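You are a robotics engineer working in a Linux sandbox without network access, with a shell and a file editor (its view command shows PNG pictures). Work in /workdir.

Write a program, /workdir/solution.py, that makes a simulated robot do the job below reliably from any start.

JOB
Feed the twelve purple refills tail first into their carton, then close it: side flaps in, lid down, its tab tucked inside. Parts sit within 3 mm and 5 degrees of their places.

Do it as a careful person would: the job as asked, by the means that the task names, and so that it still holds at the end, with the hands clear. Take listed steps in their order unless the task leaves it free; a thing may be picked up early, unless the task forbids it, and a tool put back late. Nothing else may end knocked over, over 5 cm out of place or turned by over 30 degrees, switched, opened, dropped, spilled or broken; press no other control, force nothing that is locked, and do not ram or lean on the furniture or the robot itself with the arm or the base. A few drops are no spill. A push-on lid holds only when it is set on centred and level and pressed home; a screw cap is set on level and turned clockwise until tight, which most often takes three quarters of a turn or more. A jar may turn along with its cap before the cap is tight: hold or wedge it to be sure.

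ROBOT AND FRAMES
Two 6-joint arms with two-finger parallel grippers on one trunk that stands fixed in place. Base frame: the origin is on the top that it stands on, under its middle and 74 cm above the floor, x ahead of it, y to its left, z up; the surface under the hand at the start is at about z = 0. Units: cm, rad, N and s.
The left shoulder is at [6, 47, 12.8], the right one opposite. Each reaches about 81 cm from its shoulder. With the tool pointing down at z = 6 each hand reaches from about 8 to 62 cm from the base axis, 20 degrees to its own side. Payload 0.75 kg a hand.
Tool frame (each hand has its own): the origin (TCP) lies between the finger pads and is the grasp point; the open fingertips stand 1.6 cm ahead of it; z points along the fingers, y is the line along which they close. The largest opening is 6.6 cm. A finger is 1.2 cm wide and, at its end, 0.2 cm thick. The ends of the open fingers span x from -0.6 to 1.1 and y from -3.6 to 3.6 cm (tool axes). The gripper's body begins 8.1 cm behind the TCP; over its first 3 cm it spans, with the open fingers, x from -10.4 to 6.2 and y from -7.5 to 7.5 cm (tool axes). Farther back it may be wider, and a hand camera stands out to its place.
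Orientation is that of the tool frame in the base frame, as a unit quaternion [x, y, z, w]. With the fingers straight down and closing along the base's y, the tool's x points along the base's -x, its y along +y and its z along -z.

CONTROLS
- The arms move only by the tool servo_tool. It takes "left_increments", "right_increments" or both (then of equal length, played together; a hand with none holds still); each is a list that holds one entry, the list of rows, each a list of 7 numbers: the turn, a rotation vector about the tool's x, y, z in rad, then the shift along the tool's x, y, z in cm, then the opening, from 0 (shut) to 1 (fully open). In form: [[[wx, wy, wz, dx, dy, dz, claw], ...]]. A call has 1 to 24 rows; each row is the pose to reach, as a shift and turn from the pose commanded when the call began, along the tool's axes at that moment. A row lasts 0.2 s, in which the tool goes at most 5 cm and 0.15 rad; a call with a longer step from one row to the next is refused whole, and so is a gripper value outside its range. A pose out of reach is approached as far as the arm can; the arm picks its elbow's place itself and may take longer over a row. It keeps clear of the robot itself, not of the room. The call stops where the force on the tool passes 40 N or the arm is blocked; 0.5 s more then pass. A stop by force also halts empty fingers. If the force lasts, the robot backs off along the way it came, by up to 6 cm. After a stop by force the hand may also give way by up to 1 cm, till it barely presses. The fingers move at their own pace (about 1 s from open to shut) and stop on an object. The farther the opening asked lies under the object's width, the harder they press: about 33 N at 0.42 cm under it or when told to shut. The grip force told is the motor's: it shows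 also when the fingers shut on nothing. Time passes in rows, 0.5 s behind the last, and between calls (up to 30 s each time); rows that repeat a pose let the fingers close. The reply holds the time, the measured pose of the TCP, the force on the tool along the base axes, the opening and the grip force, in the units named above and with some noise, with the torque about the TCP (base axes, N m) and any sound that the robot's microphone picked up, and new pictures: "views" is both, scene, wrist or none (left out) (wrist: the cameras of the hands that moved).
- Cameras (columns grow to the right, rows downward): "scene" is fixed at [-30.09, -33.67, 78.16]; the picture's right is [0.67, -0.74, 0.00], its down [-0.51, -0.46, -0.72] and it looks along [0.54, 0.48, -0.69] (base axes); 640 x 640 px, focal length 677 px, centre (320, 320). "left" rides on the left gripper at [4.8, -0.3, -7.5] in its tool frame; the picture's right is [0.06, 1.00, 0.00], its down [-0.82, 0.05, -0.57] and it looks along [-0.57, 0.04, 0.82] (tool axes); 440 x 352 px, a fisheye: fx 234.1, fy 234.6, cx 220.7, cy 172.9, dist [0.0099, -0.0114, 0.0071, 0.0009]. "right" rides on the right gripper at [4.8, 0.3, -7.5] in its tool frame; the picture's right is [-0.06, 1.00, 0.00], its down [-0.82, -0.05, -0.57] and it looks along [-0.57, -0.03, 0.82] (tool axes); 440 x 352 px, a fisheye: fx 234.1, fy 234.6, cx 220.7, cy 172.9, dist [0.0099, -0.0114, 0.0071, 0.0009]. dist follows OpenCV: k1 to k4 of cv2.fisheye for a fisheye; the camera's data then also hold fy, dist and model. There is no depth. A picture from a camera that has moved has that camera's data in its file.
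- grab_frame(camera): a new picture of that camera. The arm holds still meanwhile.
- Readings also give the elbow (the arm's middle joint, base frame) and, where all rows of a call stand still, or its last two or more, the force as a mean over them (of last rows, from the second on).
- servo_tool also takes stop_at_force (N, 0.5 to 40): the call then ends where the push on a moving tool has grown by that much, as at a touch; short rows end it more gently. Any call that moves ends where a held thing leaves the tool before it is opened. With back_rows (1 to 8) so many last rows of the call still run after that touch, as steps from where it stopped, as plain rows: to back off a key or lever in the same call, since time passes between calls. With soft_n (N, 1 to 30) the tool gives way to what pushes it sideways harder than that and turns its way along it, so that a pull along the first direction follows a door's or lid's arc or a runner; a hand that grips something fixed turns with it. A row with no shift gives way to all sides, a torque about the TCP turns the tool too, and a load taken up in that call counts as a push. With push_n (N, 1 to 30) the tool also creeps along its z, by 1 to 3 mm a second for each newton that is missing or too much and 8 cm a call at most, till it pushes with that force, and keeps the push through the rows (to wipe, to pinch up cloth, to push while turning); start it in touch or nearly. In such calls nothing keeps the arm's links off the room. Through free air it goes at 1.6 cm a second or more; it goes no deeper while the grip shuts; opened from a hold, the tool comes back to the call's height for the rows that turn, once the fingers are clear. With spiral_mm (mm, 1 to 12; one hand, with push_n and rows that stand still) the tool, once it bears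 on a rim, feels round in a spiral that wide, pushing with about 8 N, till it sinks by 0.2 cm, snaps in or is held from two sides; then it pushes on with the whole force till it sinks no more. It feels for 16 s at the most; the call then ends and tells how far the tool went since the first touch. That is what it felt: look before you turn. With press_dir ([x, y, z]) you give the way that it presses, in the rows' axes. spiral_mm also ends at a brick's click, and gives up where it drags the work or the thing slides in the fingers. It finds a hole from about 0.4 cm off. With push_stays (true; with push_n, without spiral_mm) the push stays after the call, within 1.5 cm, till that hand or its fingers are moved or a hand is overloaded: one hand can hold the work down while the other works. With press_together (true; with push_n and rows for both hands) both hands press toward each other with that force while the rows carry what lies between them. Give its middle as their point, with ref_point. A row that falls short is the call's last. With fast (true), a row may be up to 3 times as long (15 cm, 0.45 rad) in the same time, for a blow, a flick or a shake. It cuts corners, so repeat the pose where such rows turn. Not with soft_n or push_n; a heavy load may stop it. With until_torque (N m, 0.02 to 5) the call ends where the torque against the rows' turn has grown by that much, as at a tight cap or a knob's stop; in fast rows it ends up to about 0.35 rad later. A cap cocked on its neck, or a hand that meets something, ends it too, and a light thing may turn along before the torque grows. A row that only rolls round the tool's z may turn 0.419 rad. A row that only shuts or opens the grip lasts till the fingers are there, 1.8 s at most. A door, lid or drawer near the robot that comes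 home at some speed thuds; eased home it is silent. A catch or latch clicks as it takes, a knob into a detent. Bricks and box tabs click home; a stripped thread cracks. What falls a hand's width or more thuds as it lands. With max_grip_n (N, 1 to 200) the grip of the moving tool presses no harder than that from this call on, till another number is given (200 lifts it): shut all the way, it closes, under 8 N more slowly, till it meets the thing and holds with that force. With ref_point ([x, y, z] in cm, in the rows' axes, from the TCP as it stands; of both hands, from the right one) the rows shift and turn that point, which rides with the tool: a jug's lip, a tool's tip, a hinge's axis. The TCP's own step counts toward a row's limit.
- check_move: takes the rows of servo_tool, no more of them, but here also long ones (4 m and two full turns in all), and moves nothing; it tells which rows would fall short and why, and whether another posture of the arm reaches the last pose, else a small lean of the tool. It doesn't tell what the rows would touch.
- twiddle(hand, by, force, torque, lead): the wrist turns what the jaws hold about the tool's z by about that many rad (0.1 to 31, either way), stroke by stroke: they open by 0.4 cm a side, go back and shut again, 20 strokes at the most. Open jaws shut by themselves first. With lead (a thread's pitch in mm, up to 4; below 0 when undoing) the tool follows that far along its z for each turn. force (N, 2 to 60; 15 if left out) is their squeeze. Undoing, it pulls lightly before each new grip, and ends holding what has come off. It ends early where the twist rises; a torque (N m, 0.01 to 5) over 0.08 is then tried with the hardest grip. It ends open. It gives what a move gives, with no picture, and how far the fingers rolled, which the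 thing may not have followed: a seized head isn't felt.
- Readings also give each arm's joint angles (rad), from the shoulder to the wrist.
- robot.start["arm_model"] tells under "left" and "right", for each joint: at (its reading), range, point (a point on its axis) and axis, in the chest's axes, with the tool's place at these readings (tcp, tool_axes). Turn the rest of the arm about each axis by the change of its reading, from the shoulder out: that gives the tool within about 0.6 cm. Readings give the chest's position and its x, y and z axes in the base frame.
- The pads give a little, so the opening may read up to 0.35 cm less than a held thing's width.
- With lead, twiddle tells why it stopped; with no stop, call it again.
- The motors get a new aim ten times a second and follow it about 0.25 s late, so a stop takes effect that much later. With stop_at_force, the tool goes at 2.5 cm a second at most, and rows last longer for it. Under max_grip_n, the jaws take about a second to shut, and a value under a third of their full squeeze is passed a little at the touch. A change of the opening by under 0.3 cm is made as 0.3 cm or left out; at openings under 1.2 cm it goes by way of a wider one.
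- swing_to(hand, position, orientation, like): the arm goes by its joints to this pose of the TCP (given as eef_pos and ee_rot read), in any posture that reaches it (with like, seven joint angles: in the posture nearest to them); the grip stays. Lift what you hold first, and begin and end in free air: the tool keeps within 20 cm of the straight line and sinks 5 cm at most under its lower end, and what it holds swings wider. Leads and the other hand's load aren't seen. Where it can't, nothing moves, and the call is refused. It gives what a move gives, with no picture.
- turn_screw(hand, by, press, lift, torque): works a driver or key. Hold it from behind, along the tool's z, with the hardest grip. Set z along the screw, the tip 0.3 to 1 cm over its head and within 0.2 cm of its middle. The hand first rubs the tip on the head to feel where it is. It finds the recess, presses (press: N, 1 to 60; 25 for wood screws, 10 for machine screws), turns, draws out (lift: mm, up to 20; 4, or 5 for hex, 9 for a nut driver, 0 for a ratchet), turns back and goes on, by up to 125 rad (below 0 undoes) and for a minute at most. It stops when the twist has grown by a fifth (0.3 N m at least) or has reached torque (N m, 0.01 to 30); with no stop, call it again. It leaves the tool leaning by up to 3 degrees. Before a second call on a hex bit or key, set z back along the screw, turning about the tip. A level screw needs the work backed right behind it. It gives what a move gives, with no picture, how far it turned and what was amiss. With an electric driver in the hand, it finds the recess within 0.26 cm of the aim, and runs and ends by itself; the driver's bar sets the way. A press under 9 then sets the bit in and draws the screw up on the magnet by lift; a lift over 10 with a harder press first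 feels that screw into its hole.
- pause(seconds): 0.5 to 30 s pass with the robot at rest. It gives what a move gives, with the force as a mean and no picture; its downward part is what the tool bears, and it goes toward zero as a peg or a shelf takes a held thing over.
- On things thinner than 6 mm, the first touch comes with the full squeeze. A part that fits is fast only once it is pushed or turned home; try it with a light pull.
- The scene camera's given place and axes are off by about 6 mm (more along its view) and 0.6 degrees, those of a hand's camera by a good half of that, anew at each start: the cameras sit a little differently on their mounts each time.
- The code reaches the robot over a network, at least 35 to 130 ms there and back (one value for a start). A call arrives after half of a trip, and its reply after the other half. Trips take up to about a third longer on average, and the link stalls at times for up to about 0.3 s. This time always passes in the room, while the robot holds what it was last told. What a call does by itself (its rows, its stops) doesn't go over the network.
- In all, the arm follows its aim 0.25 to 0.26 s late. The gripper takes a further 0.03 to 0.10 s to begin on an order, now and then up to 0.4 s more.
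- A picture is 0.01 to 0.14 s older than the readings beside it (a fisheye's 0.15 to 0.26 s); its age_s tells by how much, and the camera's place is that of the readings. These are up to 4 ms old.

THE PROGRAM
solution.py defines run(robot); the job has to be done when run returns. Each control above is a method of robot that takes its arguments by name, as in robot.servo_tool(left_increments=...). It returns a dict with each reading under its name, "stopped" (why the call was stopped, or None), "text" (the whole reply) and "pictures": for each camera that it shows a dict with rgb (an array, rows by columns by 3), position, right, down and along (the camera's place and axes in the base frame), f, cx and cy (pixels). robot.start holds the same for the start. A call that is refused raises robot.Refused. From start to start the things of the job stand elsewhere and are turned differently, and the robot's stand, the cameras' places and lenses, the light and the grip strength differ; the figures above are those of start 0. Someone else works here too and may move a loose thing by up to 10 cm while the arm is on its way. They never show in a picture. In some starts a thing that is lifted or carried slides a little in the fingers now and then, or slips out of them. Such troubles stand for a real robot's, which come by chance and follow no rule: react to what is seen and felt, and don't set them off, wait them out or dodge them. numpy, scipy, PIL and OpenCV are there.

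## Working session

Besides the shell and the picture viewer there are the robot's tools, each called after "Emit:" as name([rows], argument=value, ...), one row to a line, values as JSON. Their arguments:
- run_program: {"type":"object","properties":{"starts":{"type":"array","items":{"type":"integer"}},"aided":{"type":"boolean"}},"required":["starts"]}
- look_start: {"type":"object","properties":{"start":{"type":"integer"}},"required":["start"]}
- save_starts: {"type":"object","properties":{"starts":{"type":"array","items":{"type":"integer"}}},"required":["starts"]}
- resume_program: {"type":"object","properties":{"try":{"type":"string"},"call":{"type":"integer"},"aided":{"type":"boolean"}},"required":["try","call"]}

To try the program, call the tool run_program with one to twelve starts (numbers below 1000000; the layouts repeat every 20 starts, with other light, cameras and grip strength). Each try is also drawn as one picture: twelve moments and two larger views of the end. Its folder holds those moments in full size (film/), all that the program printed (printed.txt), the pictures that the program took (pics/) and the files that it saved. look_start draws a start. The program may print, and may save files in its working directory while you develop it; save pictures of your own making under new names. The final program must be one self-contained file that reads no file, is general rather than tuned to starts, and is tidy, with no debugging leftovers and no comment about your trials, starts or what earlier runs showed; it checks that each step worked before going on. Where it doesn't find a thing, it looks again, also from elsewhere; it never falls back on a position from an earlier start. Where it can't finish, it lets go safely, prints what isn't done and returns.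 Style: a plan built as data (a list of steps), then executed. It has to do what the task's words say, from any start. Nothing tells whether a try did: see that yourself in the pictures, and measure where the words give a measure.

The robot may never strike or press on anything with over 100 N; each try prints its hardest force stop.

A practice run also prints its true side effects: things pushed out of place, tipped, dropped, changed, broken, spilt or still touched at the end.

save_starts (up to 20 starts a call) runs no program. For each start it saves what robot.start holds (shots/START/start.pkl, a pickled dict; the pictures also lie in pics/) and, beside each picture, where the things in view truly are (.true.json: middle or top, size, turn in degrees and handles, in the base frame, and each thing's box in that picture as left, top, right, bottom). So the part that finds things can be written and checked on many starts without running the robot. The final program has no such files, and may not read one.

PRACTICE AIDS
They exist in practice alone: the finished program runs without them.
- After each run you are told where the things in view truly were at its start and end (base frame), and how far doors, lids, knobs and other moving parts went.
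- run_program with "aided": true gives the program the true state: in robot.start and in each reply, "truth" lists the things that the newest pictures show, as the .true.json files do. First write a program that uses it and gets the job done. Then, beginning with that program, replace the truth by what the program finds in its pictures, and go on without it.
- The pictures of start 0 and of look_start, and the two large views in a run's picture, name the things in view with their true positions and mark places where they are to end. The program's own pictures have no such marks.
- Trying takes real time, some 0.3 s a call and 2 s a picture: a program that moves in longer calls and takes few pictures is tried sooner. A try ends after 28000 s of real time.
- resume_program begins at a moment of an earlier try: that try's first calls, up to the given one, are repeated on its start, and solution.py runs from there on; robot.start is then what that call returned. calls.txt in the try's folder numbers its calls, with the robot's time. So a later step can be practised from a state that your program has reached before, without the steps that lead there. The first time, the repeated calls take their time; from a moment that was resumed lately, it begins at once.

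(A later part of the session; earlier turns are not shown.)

```bash
cd /workdir && cat src/d_job.py
```

```text
# ---------------------------------------------------------------- getting ready

STEEP, FLAT = 40, 68       # degrees by which the fingers lean from straight down


def steep(arm, x, y, z):
    """A pose with y counted toward the arm's own side."""
    return np.array([x, y * arm.side, z], float), arm.tilted(STEEP)


def park(arm):
    arm.move(steep(arm, 0, 25, 29), opening=OPENING)


def find_work(cell, attempt):
    if cell.survey() is None:
        for arm in cell.arms.values():
            arm.move((np.array([30 - 6 * attempt, arm.side * (26 + 6 * attempt), 36]), arm.pose()[1]))
        raise Trouble("the board is not in view")


def take_posture(cell, attempt):
    """Brings each hand over its own racks, in the posture in which it works."""
    for arm in cell.arms.values():
        p, R = arm.pose()
        arm.move((np.array([8, arm.side * max(22, abs(p[1])), 33]), R))
    for arm in cell.arms.values():
        view = steep(arm, 0, 20 - 3 * attempt, 30 + attempt)
        arm.swing(view)
        arm.calibrate()
        arm.locate()
        arm.settle(view, 0.3)
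        arm.look()
    for arm in cell.arms.values():
        park(arm)


def learn_offsets(cell, attempt, hand):
    """Looks at the board from where the hand will let a refill go, and from where it will hold one up."""
    arm = cell.arms[hand]
    arm.move(steep(arm, 0, 10, 29), steep(arm, -1, -1, 27))
    arm.look()
    arm.move(steep(arm, -1, -1, 38.5))
    arm.look()
    park(arm)


# ---------------------------------------------------------------- the refills

GRASP = 18.0               # the height at which a refill is taken from its rack
CARRY = 22.8               # the height at which a refill's tail travels
LEAN = 2.1                 # degrees by which a refill is set down leaning toward the hinge


class Load:
    """A refill that hangs by its head in an arm's fingers: its tail and its axis in the tool frame."""

    def __init__(self, arm, slot):
        self.arm, self.slot = arm, slot
        p, R = arm.pose()
        self.tail = R.T @ (np.array([*slot, SLOT_FOOT]) - p) * [1, 0, 1]
        self.up = unit(R[2] * [1, 0, 1])

    def where(self):
        p, R = self.arm.pose()
        return p + R @ self.tail, R @ self.up

    def pose(self, tail, lean=0.0):
        R = turn([0, np.radians(lean), 0]) @ axes([0, 0, 1], [0, 1, 0]) @ axes(self.up, self.arm.tilted(STEEP)[1]).T
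        return np.asarray(tail, float) - R @ self.tail, R

    def bring(self, goal, within, tries, speed, lean=0.0):
        for _ in range(tries):
            tail, up = self.where()
            if (abs(tail - goal) < within).all() and abs(up[:2] - [np.radians(lean), 0]).max() < 0.011:
                break
            self.arm.move(self.pose(goal, lean), speed=speed)

    def inspect(self, view):
        """Checks in a scene picture that the refill is there and hangs as it was taken."""
        tail, up = self.where()
        angle = swing_of(view, tail + LENGTH * up, up)
        if angle is None and self.arm.width() < 0.08:
            raise Dropped("the fingers hold no refill")
        if angle is not None and abs(angle) > np.radians(3.5):
            swung = turn(self.arm.pose()[1][0] * [0, angle, 0])
            self.tail, self.up = swung @ self.tail, swung @ self.up
            raise Trouble("the refill has swung in the fingers")


def pick(arm):
    """Draws the outermost refill on the arm's side out of its rack."""
    slot = next((slot for slot in arm.cell.slots if slot[1] * arm.side > 0), None)
    if slot is None:
        raise Trouble("no refill is left in the racks on this side")
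    x, y = slot[0], abs(slot[1])
    over, head = steep(arm, x, y + 0.6, 22.3), steep(arm, x, y + 0.6, GRASP)
    arm.move(steep(arm, x, y, 26), over, opening=2.6)
    arm.cell.survey()
    arm.look()
    arm.settle(over, 0.3, 1)
    arm.move(head, speed=1.2)
    arm.settle(head, 0.15, 2)
    arm.look()
    arm.grip(0, 5)
    arm.load = Load(arm, slot)
    arm.cell.slots.remove(slot)
    p, R = arm.pose()
    arm.move((p + [0, 0, 6], R), speed=1.2)


def enter(load, x, y):
    """Carries the refill over the flap, and dips its tail into the mouth at x and y."""
    arm = load.arm
    here = load.where()[0]
    arm.move(load.pose([*here[:2], CARRY]))
    arm.move(load.pose([x, np.clip(here[1], -7, 7), CARRY]), load.pose([x, y, CARRY]))
    arm.move(load.pose([x, y, RIM + 1.4]), speed=1)
    view = arm.cell.survey()
    arm.look()
    load.inspect(view)
    load.bring([x, y, RIM + 0.8], [0.15, 0.2, 0.6], 6, 1)
    arm.move(load.pose([x, y, RIM - 1.8]), speed=0.5)
    if load.where()[0][2] > RIM - 1.1:
        arm.move(load.pose(load.where()[0] - [0, 0, 0.8]), speed=0.5)
    if load.where()[0][2] > RIM - 1.0:
        raise Trouble("the refill's tail has caught at the mouth")


def lower(load, x, y, height):
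    """Slides the refill down in front of the others, and sets its tail over x and y."""
    arm = load.arm
    mouth, low, out = load.where()[0][0], max(x - 0.4, -2.1), np.sign(y)
    middle = mouth + (low - mouth) * (0.5 if low < mouth else 0.3)
    arm.move(load.pose([mouth, 0.9 * out, 17]), load.pose([middle, 1.05 * out, 14], 0.5),
             load.pose([low, 1.1 * out, 8], 1.3), load.pose([low, 1.1 * out, height + 0.9], LEAN), speed=0.8)
    arm.locate()
    load.bring([max(x - 0.25, -2.1), 1.1 * out, height], [0.25, 0.2, 0.3], 3, 0.4, LEAN)
    if load.where()[0][2] > height + 1:
        raise Trouble("the refill does not slide down")
    arm.creep(load.tail, [x, y])


def let_go(arm, tight):
    """Opens a little and draws off. A refill that a tight place holds up is taken again and pushed down."""
    arm.load = None
    arm.grip(0.8)
    p, R = arm.pose()
    if tight:
        arm.grip(0)
        arm.move((p - [0, 0, 0.9], R), speed=0.5)
        arm.grip(0.8)
    arm.move((p + [0, 0, 2.5], R), speed=1)
    arm.move(steep(arm, 0.3, 0, 26), opening=5.3)
    arm.locate()
    arm.move(steep(arm, 0, 12, 27))


def feed(cell, attempt, hand, mouth, place, height):
    """One refill from its rack to its place, which is in the row across from the hand."""
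    arm = cell.arms[hand]
    for other in cell.arms.values():
        if other is not arm and abs(other.pose()[0][1]) < 22:
            park(other)
    try:
        if arm.load is None:
            pick(arm)
        enter(arm.load, max(mouth - 0.3 * attempt, -1.8), -0.6 * arm.side)
    except Dropped:
        cell.slots.insert(0, arm.load.slot)
        arm.load = None
        raise
    with suppress(Dropped):        # from here on, it can only fall into the carton
        lower(arm.load, place, -1.22 * arm.side, height)
    let_go(arm, tight=place < -1.9)


# ---------------------------------------------------------------- the closure

PINCH = 4.45               # the opening that stands the tab upright under the lid


def fingertip(arm, R, x, y, height, opening):
    """The pose that has the front finger's lowest corner at x and y, and that high over the rim."""
    across = R[:, 1] * np.sign(R[0, 1])
    return np.array([x, y * arm.side, RIM + height]) + across * opening / 2 - R @ TIP, R


def flat(arm, x, y, height, opening=0.0, twist=10):
    """Fingers that come from the side, twisted so that the back one is the higher."""
    return fingertip(arm, arm.tilted(FLAT) @ turn([0, 0, np.radians(twist) * arm.side]), x, y, height, opening)


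def astride(arm, x, height, opening, roll):
    """Fingers astride the lid, rolled so that the back one reaches down to the carton's wall."""
    return fingertip(arm, arm.tilted(STEEP, -roll), x, 0, height, opening)


def stand_by(arm):
    arm.move((np.array([0, 14 * arm.side, 27]), arm.tilted(FLAT)), opening=OPENING)


def view_from_above(arm):
    arm.move(steep(arm, 0, -1, 27), opening=OPENING)
    return arm.look()


def fold_flap(cell, attempt, hand, x, opening, twist):
    """Sweeps the flap on the hand's side inward with the front finger, which stays on it."""
    arm = cell.arms[hand]
    stand_by(arm)
    cell.survey()
    arm.look()
    arm.move(flat(arm, -3, 6, 2, OPENING, twist))
    arm.locate()
    outside, bent, down = (flat(arm, x, y, height, opening, twist) for y, height in ((5, 1.3), (2.3, 1.3), (1.4, 0.55)))
    arm.move(outside, opening=opening)
    arm.locate()
    arm.settle(outside)
    arm.move(bent, speed=0.5)
    arm.move(down, speed=0.5)
    arm.locate()
    arm.settle(down)
    if np.linalg.norm(arm.pose()[0] - down[0]) > 0.7:
        raise Trouble("the finger has not got onto the flap")


def meet_lid(arm):
    """Comes from behind the half-shut lid and leans on it."""
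    arm.move(flat(arm, 1.9, 4, 3.4), opening=0)
    arm.move(flat(arm, 1.7, 1.2, 3.3))
    arm.settle(flat(arm, 1.7, 1.2, 3.3))
    arm.glide(flat(arm, 0.1, 1.2, 2.3), pressing=True)


def lid_under(arm):
    """The angle, in degrees, of a lid that leans against the arm's fingertips."""
    p, R = arm.pose()
    x, _, z = p + R @ TIP
    return np.degrees(np.arctan2(z - RIM - 0.33, 2.65 - x))


def press_lid(arm, depth):
    """Presses until the lid lies flat, and takes the hand away."""
    for extra in (0, 0.5, 1):
        arm.glide(flat(arm, -1.2, 1.2, depth - extra), pressing=True)
        if lid_under(arm) < 1.8:
            break
    arm.glide(flat(arm, -1.2, 1.2, 3), pressing=True)
    stand_by(arm)


def lower_lid(cell, attempt):
    """The left hand's back finger draws the lid over the flaps; the right hand then presses it flat."""
    left, right = cell.arms.values()
    for x, opening, twist in ((-0.6, 4.0, 20), (-0.7, 3.0, 24), (-0.9, 2.1, 24)):
        left.glide(flat(left, x, 1.4, 0.55, opening, twist), opening)
    right.move(flat(right, -0.9, 2.8, 0.9), speed=0.5)
    right.move(flat(right, -0.9, 5, 1.5), speed=1)
    meet_lid(right)
    left.move(flat(left, -0.9, 3, 0.8, 2.8, 24), opening=2.8, speed=0.5)
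    left.move(flat(left, -1.2, 5.5, 1.2, 2.8, 24), speed=1)
    right.glide(flat(right, -0.7, 1.2, 1.4), pressing=True)
    press_lid(right, 0.1)
    left.move(steep(left, 0, 7, 27))
    camera = view_from_above(left)
    if lid_angle(camera) > 62 or flap_shows(camera, 1) or flap_shows(camera, -1):
        raise Trouble("the lid does not lie over both flaps")


def hold_lid(arm, height):
    """Holds the lid ajar under the fingertips."""
    arm.move(flat(arm, -3, 6, 3.4, OPENING), opening=OPENING)
    arm.locate()
    meet_lid(arm)
    arm.glide(flat(arm, -0.8, 1.2, height), pressing=True)
    arm.locate()
    arm.settle(flat(arm, -0.8, 1.2, height))


def pinch_tab(arm, holder, overlap):
    """Squeezes gently from the tab's edge to the back wall, while the holder lets the crease rise.

    The front finger reaches down past a straight tab's edge by overlap, so that its pad takes it.
    """
    above = astride(arm, -3.65, 3.8, OPENING, 15)
    arm.move((above[0] + [0, 4 * arm.side, 0.6], above[1]))
    arm.locate()
    arm.move(above)
    arm.locate()
    arm.settle(above)
    lid = np.radians(lid_under(holder))
    height = np.clip(LID * np.sin(lid) + TAB * np.sin(lid - 0.21) - overlap, 0.5, 1.3)
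    beside = astride(arm, -3.55, height, OPENING, 15)
    arm.move(beside, speed=0.8)
    arm.locate()
    arm.settle(beside)
    arm.glide(astride(arm, -2.85, height - 0.15, 5.4, 15), 5.4, pressing=True, max_grip_n=5)
    arm.glide(astride(arm, -2.3, 0.6, PINCH, 13), PINCH, pressing=True)
    for _ in range(4):
        if arm.width() > PINCH + 0.3 and lid_under(holder) < 28:
            p, R = holder.pose()
            holder.move((p + [0, 0, 0.3], R), speed=0.3)
            arm.grip(PINCH, 6)
    if arm.width() > PINCH + 0.3:
        raise Trouble("the tab does not fold")
    arm.glide(astride(arm, -2.1, 0.35, PINCH, 11), PINCH, max_grip_n=1.5)


def sink_tab(arm, pincher):
    """Lowers the lid until the pinched tab has entered behind the front wall; the pinch then lets go."""
    if lid_under(arm) > 31:
        raise Trouble("the lid stands too high to be pressed")
    arm.glide(flat(arm, -1.0, 1.2, 0.3))
    if lid_under(arm) > 14:
        pincher.grip(PINCH + 0.32)
        arm.glide(flat(arm, -1.0, 1.2, 0), pressing=True)
    if lid_under(arm) > 16:
        raise Trouble("the lid does not go down")
    pincher.glide(astride(pincher, -2.5, 1.5, 5.4, 12), 5.4, pressing=True)
    pincher.move(steep(pincher, 0, 4, 26), opening=OPENING, max_grip_n=200)


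def tuck_tab(cell, attempt):
    """The right hand holds the lid ajar, the left pinches the tab under, and the right presses both home."""
    left, right = cell.arms.values()
    height, overlap = (1.4, 0.5) if attempt % 4 == 0 else (1.5, 0.9)     # a tab that was bent before hangs lower
    tucked = attempt > 0 and lid_angle(view_from_above(left)) < 8
    left.move(steep(left, 0, 12, 28), opening=OPENING)
    cell.survey()
    hold_lid(right, height)
    if not tucked:
        pinch_tab(left, right, overlap)
        sink_tab(right, left)
    press_lid(right, -0.3)
    cell.call("pause", seconds=2)
    if lid_angle(view_from_above(left)) > 8:
        raise Trouble("the lid springs open, so its tab is not inside")


def clear_hands(cell, attempt):
    for arm in cell.arms.values():
        park(arm)


# ---------------------------------------------------------------- the plan

Step = namedtuple("Step", "words action arguments tries")

# The carton fills from the hinge forward, the two rows taking turns to go first.
# Each refill: the hand, the x at which it enters, the x of its tail, and the height it is let go at.
REFILLS = [(("left", "right", "right", "left")[n % 4], min(-0.2, 0.22 - 0.17 * n),
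            min(1.0, 1.15 - 0.59 * (n // 2) - 0.2 * (n % 2)), 5.6 if n < 4 else 5.1) for n in range(12)]

PLAN = [
    Step("find the board", find_work, (), 4),
    Step("bring the hands over the racks", take_posture, (), 3),
    Step("sight the carton with the left hand", learn_offsets, ("left",), 3),
    Step("sight the carton with the right hand", learn_offsets, ("right",), 3),
    *(Step(f"feed refill {n + 1}", feed, refill, 5) for n, refill in enumerate(REFILLS)),
    Step("fold in the right flap", fold_flap, ("right", -0.9, 0.0, 10), 3),
    Step("fold in the left flap", fold_flap, ("left", -0.6, OPENING, 16), 3),
    Step("bring the lid down", lower_lid, (), 1),
    Step("tuck in the tab", tuck_tab, (), 8),
    Step("clear the hands", clear_hands, (), 2),
]


def withdraw(arm):
    """Lifts the hand straight up, clear of the work; an empty hand first loosens its fingers."""
    p, R = arm.pose()
    if arm.load is None:
        arm.grip(min(OPENING, arm.width() + 1), max_grip_n=200)
        lifted = p + [0, 0, max(0.0, 27 - p[2])]
        arm.move((lifted, R), (lifted + [0, 5 * arm.side * (abs(p[1]) < 10), 0], R), speed=1)
    else:
        arm.move((p + [0, 0, max(0.0, CARRY - arm.load.where()[0][2])], R), speed=1)


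def put_back(arm):
    """Stands the refill in hand in its rack again."""
    load = arm.load
    here, (x, y) = load.where()[0], load.slot
    arm.move(*(load.pose([*spot, CARRY]) for spot in ((-1, here[1]), (-1, 7 * arm.side), (x, y))))
    arm.move(load.pose([x, y, 7]), speed=1.2)
    arm.creep(load.tail, [x, y])
    arm.move(load.pose([x, y, SLOT_FOOT + 0.5]), speed=0.5)
    arm.load = None
    withdraw(arm)


def carry_out(cell, step):
    """Tries a step until it has worked; False where it never does."""
    for attempt in range(step.tries):
        try:
            step.action(cell, attempt, *step.arguments)
            return True
        except (Trouble, cell.robot.Refused) as trouble:
            print(f"{step.words}: {trouble}")
        for arm in reversed(cell.arms.values()):
            if arm.name in step.arguments or not step.arguments:
                with suppress(Trouble, cell.robot.Refused):
                    withdraw(arm)
    return False


def run(robot):
    cell = Cell(robot)
    for number, step in enumerate(PLAN):
        if not carry_out(cell, step):
            for arm in cell.arms.values():
                with suppress(Trouble, robot.Refused):
                    withdraw(arm)
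                    if arm.load is not None:
                        put_back(arm)
            print("Not done:", "; ".join(left.words for left in PLAN[number:]))
            return
    print("Done: twelve refills are in the carton, and it is closed.")
```

```bash
cd /workdir && cat src/b_board.py
```

```text
# ---------------------------------------------------------------- the work board

RIM, HALF_X, HALF_Y = 20.1, 2.27, 2.63     # the carton's mouth
FLOOR = 1.5                                # the carton's floor
FLAP, LID, TAB = 1.85, 4.1, 1.3            # lengths from the creases
LENGTH, WIDTH, SLOT_FOOT = 18.0, 2.7, 1.3  # a refill, and where its tail stands in a rack
SLOTS = [(x, side * y) for y in (22.5, 18.0, 13.5) for x in (-4.0, 4.0) for side in (1, -1)]

# The mat, the carton's holder and the four racks, as pairs of opposite corners.
BLOCKS = np.array([((-8.37, -26.86, 0.829), (8.37, 26.86, 0.83)),
                   ((-3.83, -4.22, 0.83), (3.83, 4.22, 6.97))]
                  + [((x - 1.62, y - 7.21, 0.83), (x + 1.62, y + 7.21, 6.02))
                     for x in (-4, 4) for y in (-18, 18)])
CARTON = [((-2.5, -2.85, 6), (2.5, 2.85, 20.2)), ((-2.1, -3.7, 20), (2.3, 3.7, 22)),
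          ((2, -2.8, 20), (3.4, 2.8, 22.5)), ((3, -2.8, 21.5), (5.3, 2.8, 25))]
EDGE_NOISE = 1.5                           # px, allowing for errors that neighbours share
EDGE_BIAS = 0.48                           # px by which wood bleeds into the mat


def block_edges(step):
    """Points along all edges of the blocks, their directions and their blocks' numbers."""
    rows = []
    for i, (low, high) in enumerate(BLOCKS):
        for a in range(3):
            u, v = (a + 1) % 3, (a + 2) % 3
            n = max(1, int((high[a] - low[a]) / step))
            for pu in (low[u], high[u]):
                for pv in (low[v], high[v]):
                    part = np.zeros((n, 7))
                    part[:, a] = low[a] + (high[a] - low[a]) * (np.arange(n) + 0.5) / n
                    part[:, u], part[:, v], part[:, 3 + a], part[:, 6] = pu, pv, 1, i
                    rows.append(part)
    rows = np.concatenate(rows)
    return rows[:, :3], rows[:, 3:6], rows[:, 6].astype(int)


EDGES = block_edges(0.6)


def first_hit(origin, rays, boxes):
    """The number of the box that each ray meets first (-1: none), and the distance."""
    d = np.where(abs(rays) < 1e-9, 1e-9, rays)[:, None, :]
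    a, b = (boxes[None, :, 0] - origin) / d, (boxes[None, :, 1] - origin) / d
    near, far = np.minimum(a, b).max(-1), np.maximum(a, b).min(-1)
    t = np.where((near < far) & (near > 0), near, 1e3)
    return np.where(t.min(1) < 1e3, t.argmin(1), -1), t.min(1)


def solids(slots):
    """The blocks and all that stands on them and may hide them."""
    refills = [((x - 0.3, y - 1.45, 6), (x + 0.3, y + 1.45, 19.4)) for x, y in slots]
    return np.concatenate([BLOCKS, np.array(CARTON + refills, float)])


def outline(camera, slots, free):
    """Edge points at which wood borders on the mat in this view, with normals toward the wood."""
    points, tangents, block = EDGES
    low, high = BLOCKS[block, 0], BLOCKS[block, 1]
    facing = ((points <= low + 1e-6) & (camera.p < low)) | ((points >= high - 1e-6) & (camera.p > high))
    uv, n, scale = camera.normals(points, tangents)
    keep = np.where(block == 0, points[:, 2] >= high[:, 2] - 1e-6, facing.sum(1) == 1)
    keep &= ((points - camera.p) @ camera.R[:, 2] > 1) & (scale > 0.6)
    keep &= ((uv > 4) & (uv < np.array(free.shape[::-1]) - 5)).all(1) & (sample(free, uv) > 0.5)
    points, uv, n, block, facing = points[keep], uv[keep], n[keep], block[keep], facing[keep]
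    ahead, behind = (first_hit(camera.p, camera.rays(uv + s * n), solids(slots))[0] for s in (2.5, -2.5))
    keep = (ahead == 0) != (behind == 0)
    keep &= np.where(ahead == 0, behind, ahead) == np.where(block == 0, -1, block)
    n = n * np.where(ahead == 0, -1, 1)[:, None]
    inward = camera.rays(uv + 2 * n)
    beside = camera.p + inward * first_hit(camera.p, inward, BLOCKS)[1][:, None]
    keep &= (block == 0) | ((abs(beside - points) * facing).sum(1) < 0.01)
    return points[keep], uv[keep], n[keep]


def contrast(image, free, uv, normals, gap):
    """Mean rise of the image across many candidate outlines at once."""
    def pick(source, q):
        return source[np.clip(q[..., 1] + 0.5, 0, source.shape[0] - 1).astype(int),
                      np.clip(q[..., 0] + 0.5, 0, source.shape[1] - 1).astype(int)]
    rise = pick(image, uv + gap * normals) - pick(image, uv - gap * normals)
    limit = 0.5 * np.ptp(np.percentile(image, [10, 90]))
    return (np.clip(rise, -limit, limit) * pick(free, uv)).mean(-1)


def aim(camera, slots, free, span):
    """Turns the camera, by up to span degrees about each axis, onto the board's outline."""
    points, uv, n = (a[::2] for a in outline(camera, slots, np.ones_like(free)))
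    if len(points) < 20:
        return camera
    steps = np.radians(np.arange(-span, span + 0.01, 1.0))
    grid = np.array([(a, b, c) for a in steps for b in steps for c in steps[::2]])
    flow = np.stack([(camera.nudged(np.r_[0, 0, 0, camera.R @ e * 0.02]).project(points) - uv) / 0.02
                     for e in np.eye(3)], -1)
    score = contrast(blurred(warmth(camera.rgb), 1.5), free, uv + np.einsum("nij,gj->gni", flow, grid), n, 3)
    return camera.nudged(np.r_[0, 0, 0, camera.R @ grid[score.argmax()]])


def fit_board(camera, slots, free, prior, stiffness):
    """The camera laid onto the outline, the share of it that matches, and how firmly it holds."""
    image = warmth(camera.rgb)
    for reach in (8, 5, 3, 2, 2, 2):
        points, uv, n = outline(camera, slots, free)
        if len(points) < 40:
            return camera, 0.0, None
        offset, rise = steepest_rise(image, uv, n, reach)
        good = rise > max(2.0, 0.25 * np.percentile(rise, 75))
        strain = np.r_[camera.p - prior.p, turn_of(camera.R @ prior.R.T)]
        slopes = camera.slopes(points[good], n[good])
        step, rest = robust_step(slopes, offset[good] - EDGE_BIAS, max(0.5, reach / 4), stiffness, strain)
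        camera = camera.nudged(step)
    slopes = slopes[abs(rest) < 0.7]
    return camera, len(slopes) / len(points), slopes.T @ slopes


def find_board(camera, slots, known=None):
    """The scene camera placed in the board's frame, or None. Known is where it was placed last."""
    free = np.ones(camera.rgb.shape[:2], np.float32)
    image = blurred(warmth(camera.rgb), 2.5)
    middle = np.array([24.0, 0, 0])
    shifts = np.array([(x, y, 0) for x in np.arange(-16, 16.1) for y in np.arange(-20, 20.1)])
    guesses = []
    for yaw in np.radians(np.arange(-30, 31, 3)):
        R = turn([0, 0, yaw])
        view = camera.at(R.T @ (camera.p - middle), R.T @ camera.R)
        points, _, n = (a[::2] for a in outline(view, slots, free))
        if len(points) > 20:
            score = contrast(image, free, view.project(points + (shifts @ R)[:, None]), n, 4)
            guesses.append((score.max(), view.at(view.p - shifts[score.argmax()] @ R, view.R)))
    views = [view for _, view in sorted(guesses, key=lambda guess: -guess[0])[:3]]
    if known is not None:
        views.append(camera.at(known.p, known.R))
    fits = [fit_board(view, slots, free, view, np.diag([0.1] * 3 + [30.0] * 3)) for view in views]
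    view, match, _ = max(fits, key=lambda fit: fit[1], default=(None, 0, None))
    return view if match > 0.45 else None


def board_frame(camera, view):
    """The board's origin and axes in the base frame, from one camera placed in both frames."""
    R = camera.R @ view.R.T
    origin = camera.p - R @ view.p
    ray = unit(origin - camera.p)
    return origin - ray * origin[2] / ray[2], turn([0, 0, turn_of(R)[2]])


def colours(camera, points):
    """The picture's colours at a grid of points."""
    uv = camera.project(points).astype(np.float32)
    return cv2.remap(blurred(camera.rgb, 0.6), uv[..., 0], uv[..., 1], cv2.INTER_LINEAR)


def swing_of(view, head, up):
    """The turn about x by which a refill hangs out of line, from its stripes; None where none shows."""
    angles = np.radians(np.arange(-15, 15.01, 0.25))
    down, across = np.meshgrid(np.arange(5, 17, 0.15), np.arange(-2.2, 2.21, 0.1), indexing="ij")
    stripes = []
    for angle in angles:
        u = turn([angle, 0, 0]) @ up
        face = np.log(colours(view, head - down[..., None] * u + across[..., None] * np.cross(u, [1, 0, 0])) + 8)
        stripes.append(abs(np.median(np.diff(face, axis=1), axis=0)).sum() / 3)
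    return angles[np.argmax(stripes)] if max(stripes) > 1.4 else None


def at_rim(x, y):
    return np.stack(np.broadcast_arrays(x, y, RIM), -1)


def patch(camera, xs, ys):
    """The colour of a rectangle at the height of the rim, relative to that of the mat."""
    here, mat = (np.median(colours(camera, at_rim(np.linspace(*x, 8)[:, None], np.linspace(*y, 8))), axis=(0, 1))
                 for x, y in ((xs, ys), ((-0.5, 0.5), (4.8, 5.5))))
    return (here + 1) / (mat + 1)


def lid_angle(camera):
    """How far the lid stands open, in degrees. Seen from above, a raised lid widens from its hinge."""
    if patch(camera, (-1, 1.5), (-2, 1)).mean() < 1.7:
        return 90.0
    x = np.arange(-1.5, 2.1, 0.06)
    start, slope = (a.reshape(-1, 1) for a in np.meshgrid(np.arange(1.3, 3.2, 0.02), np.arange(-0.1, 0.6, 0.005)))
    y = start + slope * (HALF_X - x)
    width = widening = 0
    for side in (1, -1):
        inner, outer = (np.sqrt(colours(camera, at_rim(x, side * (y + gap)))) for gap in (-0.06, 0.06))
        best = np.linalg.norm((outer - inner).mean(1), axis=-1).argmax()
        width, widening = width + start[best, 0], widening + slope[best, 0]
    return np.degrees(np.arctan2(widening * (camera.p[2] - RIM), width + widening * (HALF_X - camera.p[0])))


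def flap_shows(camera, side):
    """Whether, seen from above, plain card lies beside the mouth where the bluish mat should show."""
    red, _, blue = patch(camera, (0.6, 1.4), (3.25 * side, 3.5 * side))
    return red > 1.14 * blue
```

```bash
cd /workdir && cat src/e61.py; echo ------; cat src/e58.py; echo -----; cat src/y_fill.py; echo ----; cat src/z_dbg.py; echo ----; cat fc.py
```

```text
GRASP=19.35; SIDE=1.14; THICK=.41
def _pose(self, tail, lean=0.0):
    R = turn([0, -np.radians(lean), 0]) @ axes([0, 0, 1], [0, 1, 0]) @ axes(self.up, self.arm.tilted(STEEP)[1]).T
    return np.asarray(tail, float) - R @ self.tail, R
Load.pose=_pose
def skew(load,by):
    load.tail=load.tail+[0,by,0]; load.up=unit(load.up-[0,by/17.5,0])
def pick(arm):
    slot = next((slot for slot in arm.cell.slots if slot[1] * arm.side > 0), None)
    x, y = slot[0], abs(slot[1])
    over, head = steep(arm, x, y + 0.85, 22.3), steep(arm, x, y + 0.85, GRASP)
    arm.move(steep(arm, x, y, 26), over, opening=2.6)
    arm.cell.survey()
    arm.look()
    arm.settle(over, 0.3, 1)
    arm.move(head, speed=1.2)
    arm.settle(head, 0.15, 2)
    arm.look()
    arm.grip(0, 5)
    arm.load = Load(arm, slot)
    p, R = arm.pose()
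    arm.load.depth = SLOT_FOOT+LENGTH-(p+R@TIP)[2]
    skew(arm.load,getattr(arm,'skew',0))
    arm.cell.slots.remove(slot)
    arm.move((p + [0, 0, 6], R), speed=1.2)
def line_offset(camera,tail,up,lo,hi):
    across=np.arange(-1,1.01,.02)
    profile=colours(camera,tail+np.arange(lo,hi,.2)[:,None,None]*up+across[:,None]*[1,0,0]).sum(2).mean(0)
    w=np.clip(profile-(np.median(profile)+profile.max())/2,0,None)
    return w@across/w.sum(),profile.max()/np.median(profile)
def gauge(load,peer):
    arm=load.arm; here=load.where()[0]
    watch=steep(peer,-6.2+.3*peer.side*0,8,26); peer.move(watch,opening=OPENING); peer.locate(); peer.settle(watch,.15)
    arm.move(load.pose([*here[:2], CARRY])); arm.move(load.pose([-6.2, 7*arm.side, CARRY]),load.pose([-6.2,0,CARRY]),load.pose([-6.2,0,4.5]))
    arm.move(load.pose([-6.2,0,4]),speed=.5)
    arm.look(); camera=peer.look(); tail,up=load.where()
    off,c=line_offset(camera,tail,up,1,5)
    T=min((t for t in D.truth if t['name']=='purple ink refill'),key=lambda t:np.linalg.norm(np.array(t['centre'])-D.O-tail-9*up))
    log('peer',D.step,arm.name,'cam x %.2f tail x %.2f'%(camera.p[0],tail[0]),'off %.3f c%.1f'%(off,c),'mid %.3f'%line_offset(camera,tail,up,6,10)[0],'truth',np.array(T['centre'])-D.O-tail-9*up)
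    keep(peer,camera,'peer')
    by=off*17.5/14.5*np.sign(arm.pose()[1][0,1]); arm.skew=getattr(arm,'skew',0)+by; skew(load,by)
    park(peer)
def approach(arm, aim, back):
    p,R=aim; back=arm.cell.axes@back
    slack=-DEAD_BAND*np.sign(np.linalg.solve(arm.jacobian(arm.joints()),np.r_[back,0,0,0]))
    arm.play([(p+t*back,R,slack) for t in (.5,1,1,*np.linspace(.9,0,10),0,0)])
def watch(arm,tag):
    if D.watch: arm.cell.picture(arm.name); dump('w %s %s'%(D.step[12:],tag))
D.watch=True
def steady(load, goal, lean, room):
    arm=load.arm; out=-arm.side
    back=np.array([.45+room,-.2*out,1.6]); keep=False
    lead=getattr(arm,'lead',None)
    for i in range(7):
        if lead is None:
            p,R=arm.reading(); lead=arm.aim[0]-p,arm.aim[1]@R.T
        if keep: aim=arm.aim[0]+arm.cell.axes@gap*.8,arm.aim[1]
        else:
            p,R=arm.as_read(*load.pose(goal,lean)); aim=p+lead[0],lead[1]@R
        approach(arm,aim,back); lead=None
        if i==0: arm.locate()
        tail,up=load.where(); gap=goal-tail
        off=np.degrees(turn_of(load.pose(goal,lean)[1]@arm.pose()[1].T))
        log('creep',D.step,arm.name[0],i,'keep' if keep else 'new ',gap,off)
        keep=(abs(off)<[.3,.3,.6]).all() or i>=3
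        if keep and (abs(gap)<[.12,.06,.15]).all(): break
    p,R=arm.reading(); arm.lead=arm.aim[0]-p,arm.aim[1]@R.T
    watch(arm,'steady')
def edge(load,x):
    arm=load.arm
    for i in range(14):
        tail,up=load.where(); gap=x-tail[0]
        log('creep',D.step,arm.name[0],'edge',i,'%.3f'%gap,tail,np.degrees(up[:2]))
        if gap>-.02: break
        J=arm.jacobian(arm.joints())[:,0]
        step=J*np.clip(.6*gap,-.25,-.025)/(arm.cell.axes.T@(J[:3]+np.cross(J[3:],arm.reading()[1]@load.tail)))[0]
        arm.play([(arm.aim[0]+step[:3]*t,turn(step[3:]*t)@arm.aim[1],arm.slack) for t in (.5,1,1)])
    watch(arm,'edge')
def lower(load, n):
    arm = load.arm; out=-arm.side; mouth=load.where()[0][0]
    x=XS[n]+EXTRA[n]; lean=LEANS[n]; height=CORNERS[n]-LENGTH+load.depth
    push=n>0 and EXTRA[n-1]>0
    low=min(2.05,max(x+.3,XS[n-1]+EXTRA[n-1]+THICK+.4 if push else -9))
    y=-.6 if push and n%2 else 1.0
    middle = mouth + (low - mouth) * (0.5 if low > mouth else 0.3)
    first=.7 if push else lean
    arm.move(load.pose([mouth, min(y,.85) * out, 17]), load.pose([middle, y * out, 14],.25*first),
             load.pose([low, y * out, 8],.7*first), load.pose([low, y * out, max(height,3.6 if y<0 else 0) + 1.2], first), speed=0.8)
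    arm.locate(); watch(arm,'down')
    if push:
        steady(load,np.array([low-.1,(-.9 if n%2 else 1.0)*out,20.7-LENGTH+load.depth if n%2 else height]),first,.3)
        edge(load,XS[n-1]+THICK)
        arm.move(load.pose([XS[n-1]+THICK+.4,load.where()[0][1],load.where()[0][2]+.5],first),speed=.3)
        arm.move(load.pose([x+.3,out,height+1],lean),speed=.4); arm.locate(); watch(arm,'over')
    room=min(.25,2.1-x)
    steady(load,np.array([x+room,(SIDE-.27*room)*out,height]),lean,np.clip(2.1-x-room,0,.3))
    edge(load,x)
def _lg(arm, tight):
    arm.load = None
    arm.grip(0.8)
    p, R = arm.pose()
    arm.move((p + [0, 0, 2.0], R), speed=1)
    arm.move(steep(arm, 0, 0, 26))
    arm.locate()
    arm.move(steep(arm, 0, 12, 27))
_let_go=_lg
def feed(cell, attempt, hand, n):
    arm = cell.arms[hand]; other,=[a for a in cell.arms.values() if a is not arm]
    if abs(other.pose()[0][1]) < 22: park(other)
    pick(arm)
    if n in GAUGED: gauge(arm.load,other)
    enter(arm.load, min(1.55,max(0.2,XS[n]+.6)), -0.6 * arm.side)
    lower(arm.load, n)
    let_go(arm, False)
    if any(t['name']=='purple ink refill' and t['tilt']<87 and np.cos(np.radians(t['yaw']))<0 and abs(t['centre'][1]-D.O[1])<4 for t in D.truth): raise KeyboardInterrupt
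_run2=run
def run(robot):
    try: _run2(robot)
    except KeyboardInterrupt: print('toppled back at',D.step)
GAUGED=(0,1,2,3)
XS=[-1.68+.70*(n//2)+.255*(n%2) for n in range(12)]
EXTRA=[.5,.5,.45,.4,.35,.3,0,0,0,0,0,0]
LEANS=[2.7]*6+[2.3,2.4,2.5,2.5,2.6,2.6]
CORNERS=[20.3,20.3,20.0]+[19.75]*7+[19.85,20.1]
PLAN[4:16]=[Step(f"feed refill {n + 1}", feed, (("left","right","right","left")[n%4], n), 1) for n in range(12)]
def put_back(arm): pass
fill_only()
------
GRASP=19.35; DEPTH=20.55-GRASP; SIDE=1.18; VEE=0.0
def _pose(self, tail, lean=0.0, twist=0.0):
    R = turn([0,0,np.radians(twist)]) @ turn([0, np.radians(lean), 0]) @ axes([0, 0, 1], [0, 1, 0]) @ axes(self.up, self.arm.tilted(STEEP)[1]).T
    return np.asarray(tail, float) - R @ self.tail, R
Load.pose=_pose
def pick(arm):
    slot = next((slot for slot in arm.cell.slots if slot[1] * arm.side > 0), None)
    x, y = slot[0], abs(slot[1])
    over, head = steep(arm, x, y + 0.85, 22.3), steep(arm, x, y + 0.85, GRASP)
    arm.move(steep(arm, x, y, 26), over, opening=2.6)
    arm.cell.survey()
    arm.look()
    arm.settle(over, 0.3, 1)
    arm.move(head, speed=1.2)
    arm.settle(head, 0.15, 2)
    arm.look()
    arm.grip(0, 5)
    arm.load = Load(arm, slot)
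    p, R = arm.pose()
    arm.load.depth = SLOT_FOOT+LENGTH-(p+R@TIP)[2]
    arm.cell.slots.remove(slot)
    arm.move((p + [0, 0, 6], R), speed=1.2)
def approach(arm, aim, back):
    p,R=aim; back=arm.cell.axes@back
    slack=-DEAD_BAND*np.sign(np.linalg.solve(arm.jacobian(arm.joints()),np.r_[back,0,0,0]))
    arm.play([(p+t*back,R,slack) for t in (.5,1,1,*np.linspace(.9,0,10),0,0)])
def aim_tail(load, goal, lean, twist, room):
    arm=load.arm; out=-arm.side
    back=np.array([.45+room,-.2*out,1.6]); short=np.array([min(.15,room),-.1*out,.15]); keep=False
    lead=getattr(arm,'lead',None)
    for i in range(9):
        if lead is None:
            p,R=arm.reading(); lead=arm.aim[0]-p,arm.aim[1]@R.T
        if keep: aim=arm.aim[0]+arm.cell.axes@gap*.8,arm.aim[1]
        else:
            p,R=arm.as_read(*load.pose(goal+short,lean,twist)); aim=p+lead[0],lead[1]@R
        approach(arm,aim,back); lead=None
        if i==0: arm.locate()
        tail,up=load.where(); gap=goal-tail
        off=np.degrees(turn_of(load.pose(goal,lean,twist)[1]@arm.pose()[1].T))
        log('creep',D.step,arm.name[0],i,'keep' if keep else 'new ',gap,off)
        keep=(abs(off)<[.3,.35,.6]).all() or i>=3
        if keep and (abs(gap)<[.04,.05,.12]).all(): break
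    p,R=arm.reading(); arm.lead=arm.aim[0]-p,arm.aim[1]@R.T
def lower(load, x, y, corner):
    n=int(D.step.split()[-1])-1
    arm = load.arm; height=corner-LENGTH+load.depth; lean=-LEANS[n]
    mouth, room, out = load.where()[0][0], min(.45,2.1-x), np.sign(y)
    low=x+room; twist=VEE*out*(1 if n%2==0 else -1)
    middle = mouth + (low - mouth) * (0.5 if low > mouth else 0.3)
    arm.move(load.pose([mouth, 0.85 * out, 17]), load.pose([middle, 0.95 * out, 14],.25*lean),
             load.pose([low, 1.0 * out, 8],.7*lean), load.pose([low, 1.0 * out, height + 1.2], lean,twist), speed=0.8)
    arm.locate()
    aim_tail(load,np.array([x,SIDE*out,height]),lean,twist,room)
def _lg(arm, tight):
    arm.load = None
    arm.grip(0.8)
    p, R = arm.pose()
    arm.move((p + [0, 0, 2.0], R), speed=1)
    arm.move(steep(arm, 0, 0, 26))
    arm.locate()
    arm.move(steep(arm, 0, 12, 27))
_let_go=_lg
def feed(cell, attempt, hand, mouth, place, height):
    arm = cell.arms[hand]
    for other in cell.arms.values():
        if other is not arm and abs(other.pose()[0][1]) < 22:
            park(other)
    pick(arm)
    enter(arm.load, mouth, -0.6 * arm.side)
    lower(arm.load, place, -1.22 * arm.side, height)
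    let_go(arm, False)
    if any(t['name']=='purple ink refill' and t['tilt']<87 and np.cos(np.radians(t['yaw']))<0 and abs(t['centre'][1]-D.O[1])<4 for t in D.truth): raise KeyboardInterrupt
_run2=run
def run(robot):
    try: _run2(robot)
    except KeyboardInterrupt: print('toppled back at',D.step)
XS=[-1.6+.675*(n//2)+.275*(n%2) for n in range(12)]
LEANS=[1.5,1.7,1.8]+[2.0]*7+[2.3,2.4]
CORNERS=[20.3,20.3,20.0]+[19.75]*7+[19.85,20.1]
def plan():
    PLAN[4:16]=[Step(f"feed refill {n + 1}", feed, (("left","right","right","left")[n%4], min(1.55,max(0.2,XS[n]+.5)), XS[n], CORNERS[n]), 1) for n in range(12)]
plan()
def put_back(arm): pass
fill_only()
-----

# ---- fill study hooks
import json
_let_go=let_go
def dump(tag):
    if D.truth: log('truth',json.dumps(dict(tag=tag,n=D.n,O=D.O.tolist(),truth=D.truth)))
def let_go(arm,*a,**k):
    arm.cell.picture(arm.name); p,R=arm.pose(); tail,up=arm.load.where() if arm.load else (p*0,p*0)
    log('release',D.step,arm.name[0],tail,np.degrees(up[:2])); dump('held '+D.step)
    _let_go(arm,*a,**k); dump(D.step)
def close_up(cell,attempt):
    arm=cell.arms['left']
    for y,z in ((-1,27),(0.5,24.5)):
        arm.move(steep(arm,-0.5,y,z+1.5),opening=5.3); arm.move(steep(arm,-0.5,y,z),speed=1); cell.call('pause',seconds=1)
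        keep(arm,arm.look(),'fill'); dump('end')
    arm.move(steep(arm,0,0,27),steep(arm,0,12,27))
def fill_only():
    PLAN[16:]=[Step('look',close_up,(),1)]
def fill_and_close():
    PLAN.insert(16,Step('look',close_up,(),1))
----

# ---- development hooks
import pickle,sys,zlib,base64
np.set_printoptions(precision=2,suppress=True,linewidth=170)
class D: n=0; truth=None; O=None; cell=None; step=''; S=None; first=0; last=99; keep=False; trace=True
def log(name,*a): print(*a,file=open(name+'.txt','a'))
_call=Cell.call
def call(self,control,**a):
    r=_call(self,control,**a); D.n+=1; D.cell=self
    if D.O is None and self.robot.start.get('truth'):
        for t in self.robot.start['truth']:
            if t['name'].endswith('lid'): D.O=np.array([18.8,t['pivot'][1],0])
    if r.get('truth') and control=='grab_frame': D.truth=r['truth']
    if r.get('stopped') and not ('tuck' in D.step and 'held thing' in r['stopped']): print(f'[{D.n}] STOP',D.step,r['stopped'][:70])
    extra=[l for l in r.get('text','').split('\n') if not l.startswith(('clock','left_','right_','chest','left joints','right joints'))]
    if extra and control!='grab_frame': log('extra',D.n,D.step,extra)
    return r
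Cell.call=call
def keep(arm,cam,tag):
    pickle.dump(dict(rgb=cam.rgb,p=cam.p,R=cam.R,f=cam.f,c=cam.c,k=cam.k,arm=arm.name,pose=arm.pose(),mount=(arm.mount.p,arm.mount.R),truth=D.truth,O=D.O,slots=list(arm.cell.slots)),open(f'{D.n:04d}_{arm.name[0]}_{tag}.pkl','wb'))
_locate=Arm.locate
def locate(self):
    p0,R0=self.pose(); cam=_locate(self); p,R=self.pose()
    log('locate',f'[{D.n}] {self.name[0]} {D.step}','LOST' if cam is None else '',p,'jump',p-p0,np.degrees(turn_of(R@R0.T)).round(1))
    return cam
Arm.locate=locate
_above=view_from_above
def view_from_above(arm):
    cam=_above(arm); keep(arm,cam,'top'); log('close',D.n,'TOP %.1f'%lid_angle(cam),flap_shows(cam,1),flap_shows(cam,-1),parts()); return cam
def tips(a):
    p,R=a.pose(); c=R[:,1]*np.sign(R[0,1]); w=a.width()
    return 'F%s B%s w%.2f %.0fN'%((p+R@TIP-c*w/2)[[0,2]]-[0,RIM],(p+R@TIP+c*w/2)[[0,2]]-[0,RIM],w,a.cell.state[a.name+'_gripper_force']) if w>.3 else 'T%s'%((p+R@TIP)-[0,0,RIM])
def parts():
    if not D.truth: return ''
    d={t['name'][18:]:t for t in D.truth if 'now' in t}
    return ' '.join('%s %g'%(k[:3],v['now']) for k,v in sorted(d.items()))+(' %s'%(np.array(d['lid']['pivot'])-D.O).round(1)[:2] if 'lid' in d else '')
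def inside():
    if not D.truth: return ''
    T=[(*(t['centre']-D.O),t['tilt']) for t in D.truth if 'refill' in t['name'] and 'carton' not in t['name'] and abs(t['centre'][1]-D.O[1])<4 and 'board' not in t['name']]
    return ' '.join('(%.1f %.1f|%g%s)'%(t[0],t[1],t[3],' HIGH%.1f'%t[2] if t[2]>10.7 else '') for t in sorted(T,key=lambda t:(t[1]>0,-t[0])))
_glide=Arm.glide
def glide(self,*a,**k):
    ok=_glide(self,*a,**k)
    if D.trace and D.O is not None: self.cell.picture('scene')
    log('close',D.n,self.name[0],sys._getframe(1).f_code.co_name,tips(self),parts()); return ok
Arm.glide=glide
_grip=Arm.grip
def grip(self,*a,**k):
    ok=_grip(self,*a,**k)
    if 'tuck' in D.step and sys._getframe(1).f_code.co_name=='sink_tab':
        if D.trace and D.O is not None: self.cell.picture('scene')
        log('close',D.n,self.name[0],'loosen',tips(self),parts())
    return ok
Arm.grip=grip
_settle=Arm.settle
def settle(self,*a,**k):
    _settle(self,*a,**k)
    if 'tuck' in D.step and sys._getframe(1).f_code.co_name in('hold_lid','pinch_tab') and self.pose()[0][2]<23.5:
        if D.trace and D.O is not None: self.cell.picture('scene')
        log('close',D.n,self.name[0],'settled',tips(self),parts(),'est %.1f'%lid_under(self.cell.arms['right']))
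Arm.settle=settle
_swing_of=swing_of
def swing_of(*a):
    r=_swing_of(*a); log('log',D.n,'swing',r if r is None else round(np.degrees(r),1)); return r
def held(load,tag):
    if not D.truth: return
    tail,up=load.where(); mid=tail+9*up
    T=[(np.array(t['centre'])-D.O,t['tilt']) for t in D.truth if t['name']=='purple ink refill']
    c,tilt=min(T,key=lambda t:np.linalg.norm(t[0]-mid))
    log('held',D.n,D.step,load.arm.name[0],tag,c-mid,tilt,'w %.2f %.0fN'%(load.arm.width(),load.arm.cell.state[load.arm.name+'_gripper_force']))
_inspect=Load.inspect
def inspect(self,view):
    held(self,'mouth'); return _inspect(self,view)
Load.inspect=inspect
_creep=Arm.creep
def creep(self,*a):
    if self.load: held(self.load,'low')
    return _creep(self,*a)
Arm.creep=creep
def state_of(cell,number):
    cam=lambda c:{k:v for k,v in c.__dict__.items() if k!='rgb'}
    d=dict(cell=dict({k:v for k,v in cell.__dict__.items() if k not in('robot','state','arms')},view=cam(cell.view)),O=D.O,n=D.n,number=number,arms={h:dict({k:v for k,v in a.__dict__.items() if k not in('cell','mount','offsets','given','brightest')},
        mount=cam(a.mount),offsets=(a.offsets.seen,a.offsets.firmness,a.offsets.pull)) for h,a in cell.arms.items()})
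    print('STATE',D.n,repr(base64.b85encode(zlib.compress(pickle.dumps(d)))),file=open(f'state_{number}_{D.n}.txt','w'))
def restore(robot,S):
    S=pickle.loads(zlib.decompress(base64.b85decode(S)))
    def cam(d): m=Camera.__new__(Camera); m.__dict__.update(d); m.rgb=np.zeros((352,440,3),np.uint8); return m
    cell=Cell.__new__(Cell); cell.robot=robot; cell.state=dict(robot.start); cell.__dict__.update(S['cell']); cell.view=cam(cell.view); cell.arms={}
    if 'left_eef_pos' not in robot.start: cell.state.update(robot.pause(seconds=.5))
    D.n=S['n']; D.O=S['O']; D.first=S['number']
    for h,s in S['arms'].items():
        a=Arm.__new__(Arm); a.cell=cell; s=dict(s); a.mount=cam(s.pop('mount')); a.offsets=o=Offsets(); o.seen,o.firmness,o.pull=s.pop('offsets'); a.__dict__.update(s); cell.arms[h]=a
        firm=block_diag(*o.firmness); inv=np.linalg.inv(np.eye(len(firm))+firm@o.kernel(o.seen,o.seen)); o.weights,o.gain=inv@np.concatenate(o.pull),inv@firm
    return cell
_carry=carry_out
def carry_out(cell,step):
    number=PLAN.index(step)+D.first; D.step=step.words
    if number in (4,16,19): state_of(cell,number)
    ok=_carry(cell,step)
    if 4<=number: log('log',D.n,step.words,inside())
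    return ok
_run=run
def run(robot):
    global Cell
    if D.S:
        cell=restore(robot,D.S); Cell=lambda robot:cell; del PLAN[:D.first]
    _run(robot); print(parts())
_enter=enter
def enter(load,x,y):
    _move=Arm.move; zs=[]
    def move(self,*a,**k): _move(self,*a,**k); zs.append(round(load.where()[0][2],1))
    Arm.move=move
    try: _enter(load,x,y)
    finally: Arm.move=_move; log('carry',D.step,load.arm.name[0],*zs)
----
import sys,json,numpy as np
def pack(j):
    O=np.array(j['O']); R=[]
    for t in j['truth']:
        if t['name']=='purple ink refill' and abs(t['centre'][1]-O[1])<4:
            yaw=(t['yaw']+90)%180-90
            R.append((*(np.array(t['centre'])-O),(90-t['tilt'])*np.sign(np.cos(np.radians(t['yaw']+180))),yaw))
    return sorted(R,key=lambda r:r[0])
def top(j):
    O=np.array(j['O']); s=''
    for t in j['truth']:
        if t['name'].endswith('refill carton'): s+='c%.1f,%.1f '%tuple((np.array(t['centre'])-O)[:2])
        if t['name'].endswith('lid'): s+='t%.1f,%.1f '%tuple((np.array(t['pivot'])-O-[2.1,0,0])[:2])
    return s
f=lambda r:'%.1f,%.1f|%d%+d%s'%(r[0],abs(r[1]),r[3],r[4],'^%.1f'%(r[2]-10.5) if r[2]>10.7 else '')
def fmt(j):
    R=pack(j); return top(j)+'L '+' '.join(f(r) for r in R if r[1]<0)+' R '+' '.join(f(r) for r in R if r[1]>=0)
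if __name__=='__main__':
    mode=sys.argv[1]
    for d in sys.argv[2:]:
        J=[json.loads(l) for l in open(d+'/truth.txt')]; print(d[5:])
        if mode=='land':
            rel=[l.split(' ',3)[3].strip() for l in open(d+'/release.txt')]
            H=[i for i,j in enumerate(J) if j['tag'].startswith('held')]
            for i,r in zip(H,rel):
                h=max(pack(J[i]),key=lambda r:r[2]); a=[q for q in pack(J[i+1]) if q[1]*h[1]>0]
                print(' ',r,f(h),'->',f(a[-1]) if a else '',top(J[i]))
        elif mode=='steps':
            for j in J:
                if not j['tag'].startswith('held'): print(' ',j['tag'].replace('feed refill ',''),fmt(j))
        else:
            for tag in mode.split(','):
                K=[j for j in J if j['tag']==tag]
                if K: print(' ',tag,fmt(K[-1]))
```

```bash
cd /workdir && ls runs/084_start3136; for f in peer creep release held; do echo == $f; head -c 2500 runs/084_start3136/$f.txt; done; python3 fc.py land runs/084_start3136; python3 fc.py steps runs/084_start3136; cat runs/084_start3136/printed.txt | head -30
```

```text
0048_r_peer.pkl
calls.txt
carry.txt
creep.txt
extra.txt
film
film.png
held.txt
locate.txt
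log.txt
peer.txt
pics
printed.txt
release.txt
solution.py
state_4_29.txt
truth.txt
== peer
feed refill 1 left cam x -5.17 tail x -6.01 off -0.074 c1.4 mid -0.062 truth [ 0.08 -0.13  0.05]
== creep
feed refill 1 l 0 new  [-0.12  0.14  0.02] [ 0.37 -0.01  0.04]
feed refill 1 l 1 new  [0.12 0.13 0.04] [0.1  0.04 0.36]
feed refill 1 l 2 keep [ 0.06 -0.09  0.16] [-0.16 -0.07  0.31]
feed refill 1 l 3 keep [-0.05 -0.11  0.1 ] [-0.14 -0.1   0.23]
feed refill 1 l 4 keep [ 0.04  0.06 -0.11] [ 0.01 -0.04  0.37]
feed refill 1 l 5 keep [-0.    0.08 -0.02] [0.08 0.03 0.35]
feed refill 1 l 6 keep [-0.09 -0.08  0.09] [-0.09  0.    0.28]
feed refill 1 l edge 0 -0.336 [-0.84 -0.99  3.76] [-2.7  -0.08]
feed refill 1 l edge 1 -0.084 [-1.1  -1.04  3.66] [-2.64 -0.13]
feed refill 1 l edge 2 0.224 [-1.4  -0.96  3.58] [-2.37 -0.3 ]
== release
feed refill 1 l [-1.4  -0.96  3.58] [-2.37 -0.3 ]
== held
54 feed refill 1 l mouth [-0.01 -0.14 -0.46] 91 w 0.06 33N
084_start3136
  l [-1.4  -0.96  3.58] [-2.37 -0.3 ] -1.7,1.1|3+6^1.8 -> 0.5,1.1|12+0 t-0.1,0.0 
084_start3136
  w 1 down t-0.0,0.0 L -1.2,0.7|4-1^3.3 R 
  w 1 steady t-0.1,0.0 L -1.2,1.1|3+2^2.0 R 
  w 1 edge t-0.1,0.0 L -1.7,1.1|3+6^1.8 R 
  1 t-0.0,0.0 L 0.5,1.1|12+0 R 
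toppled back at feed refill 1
```

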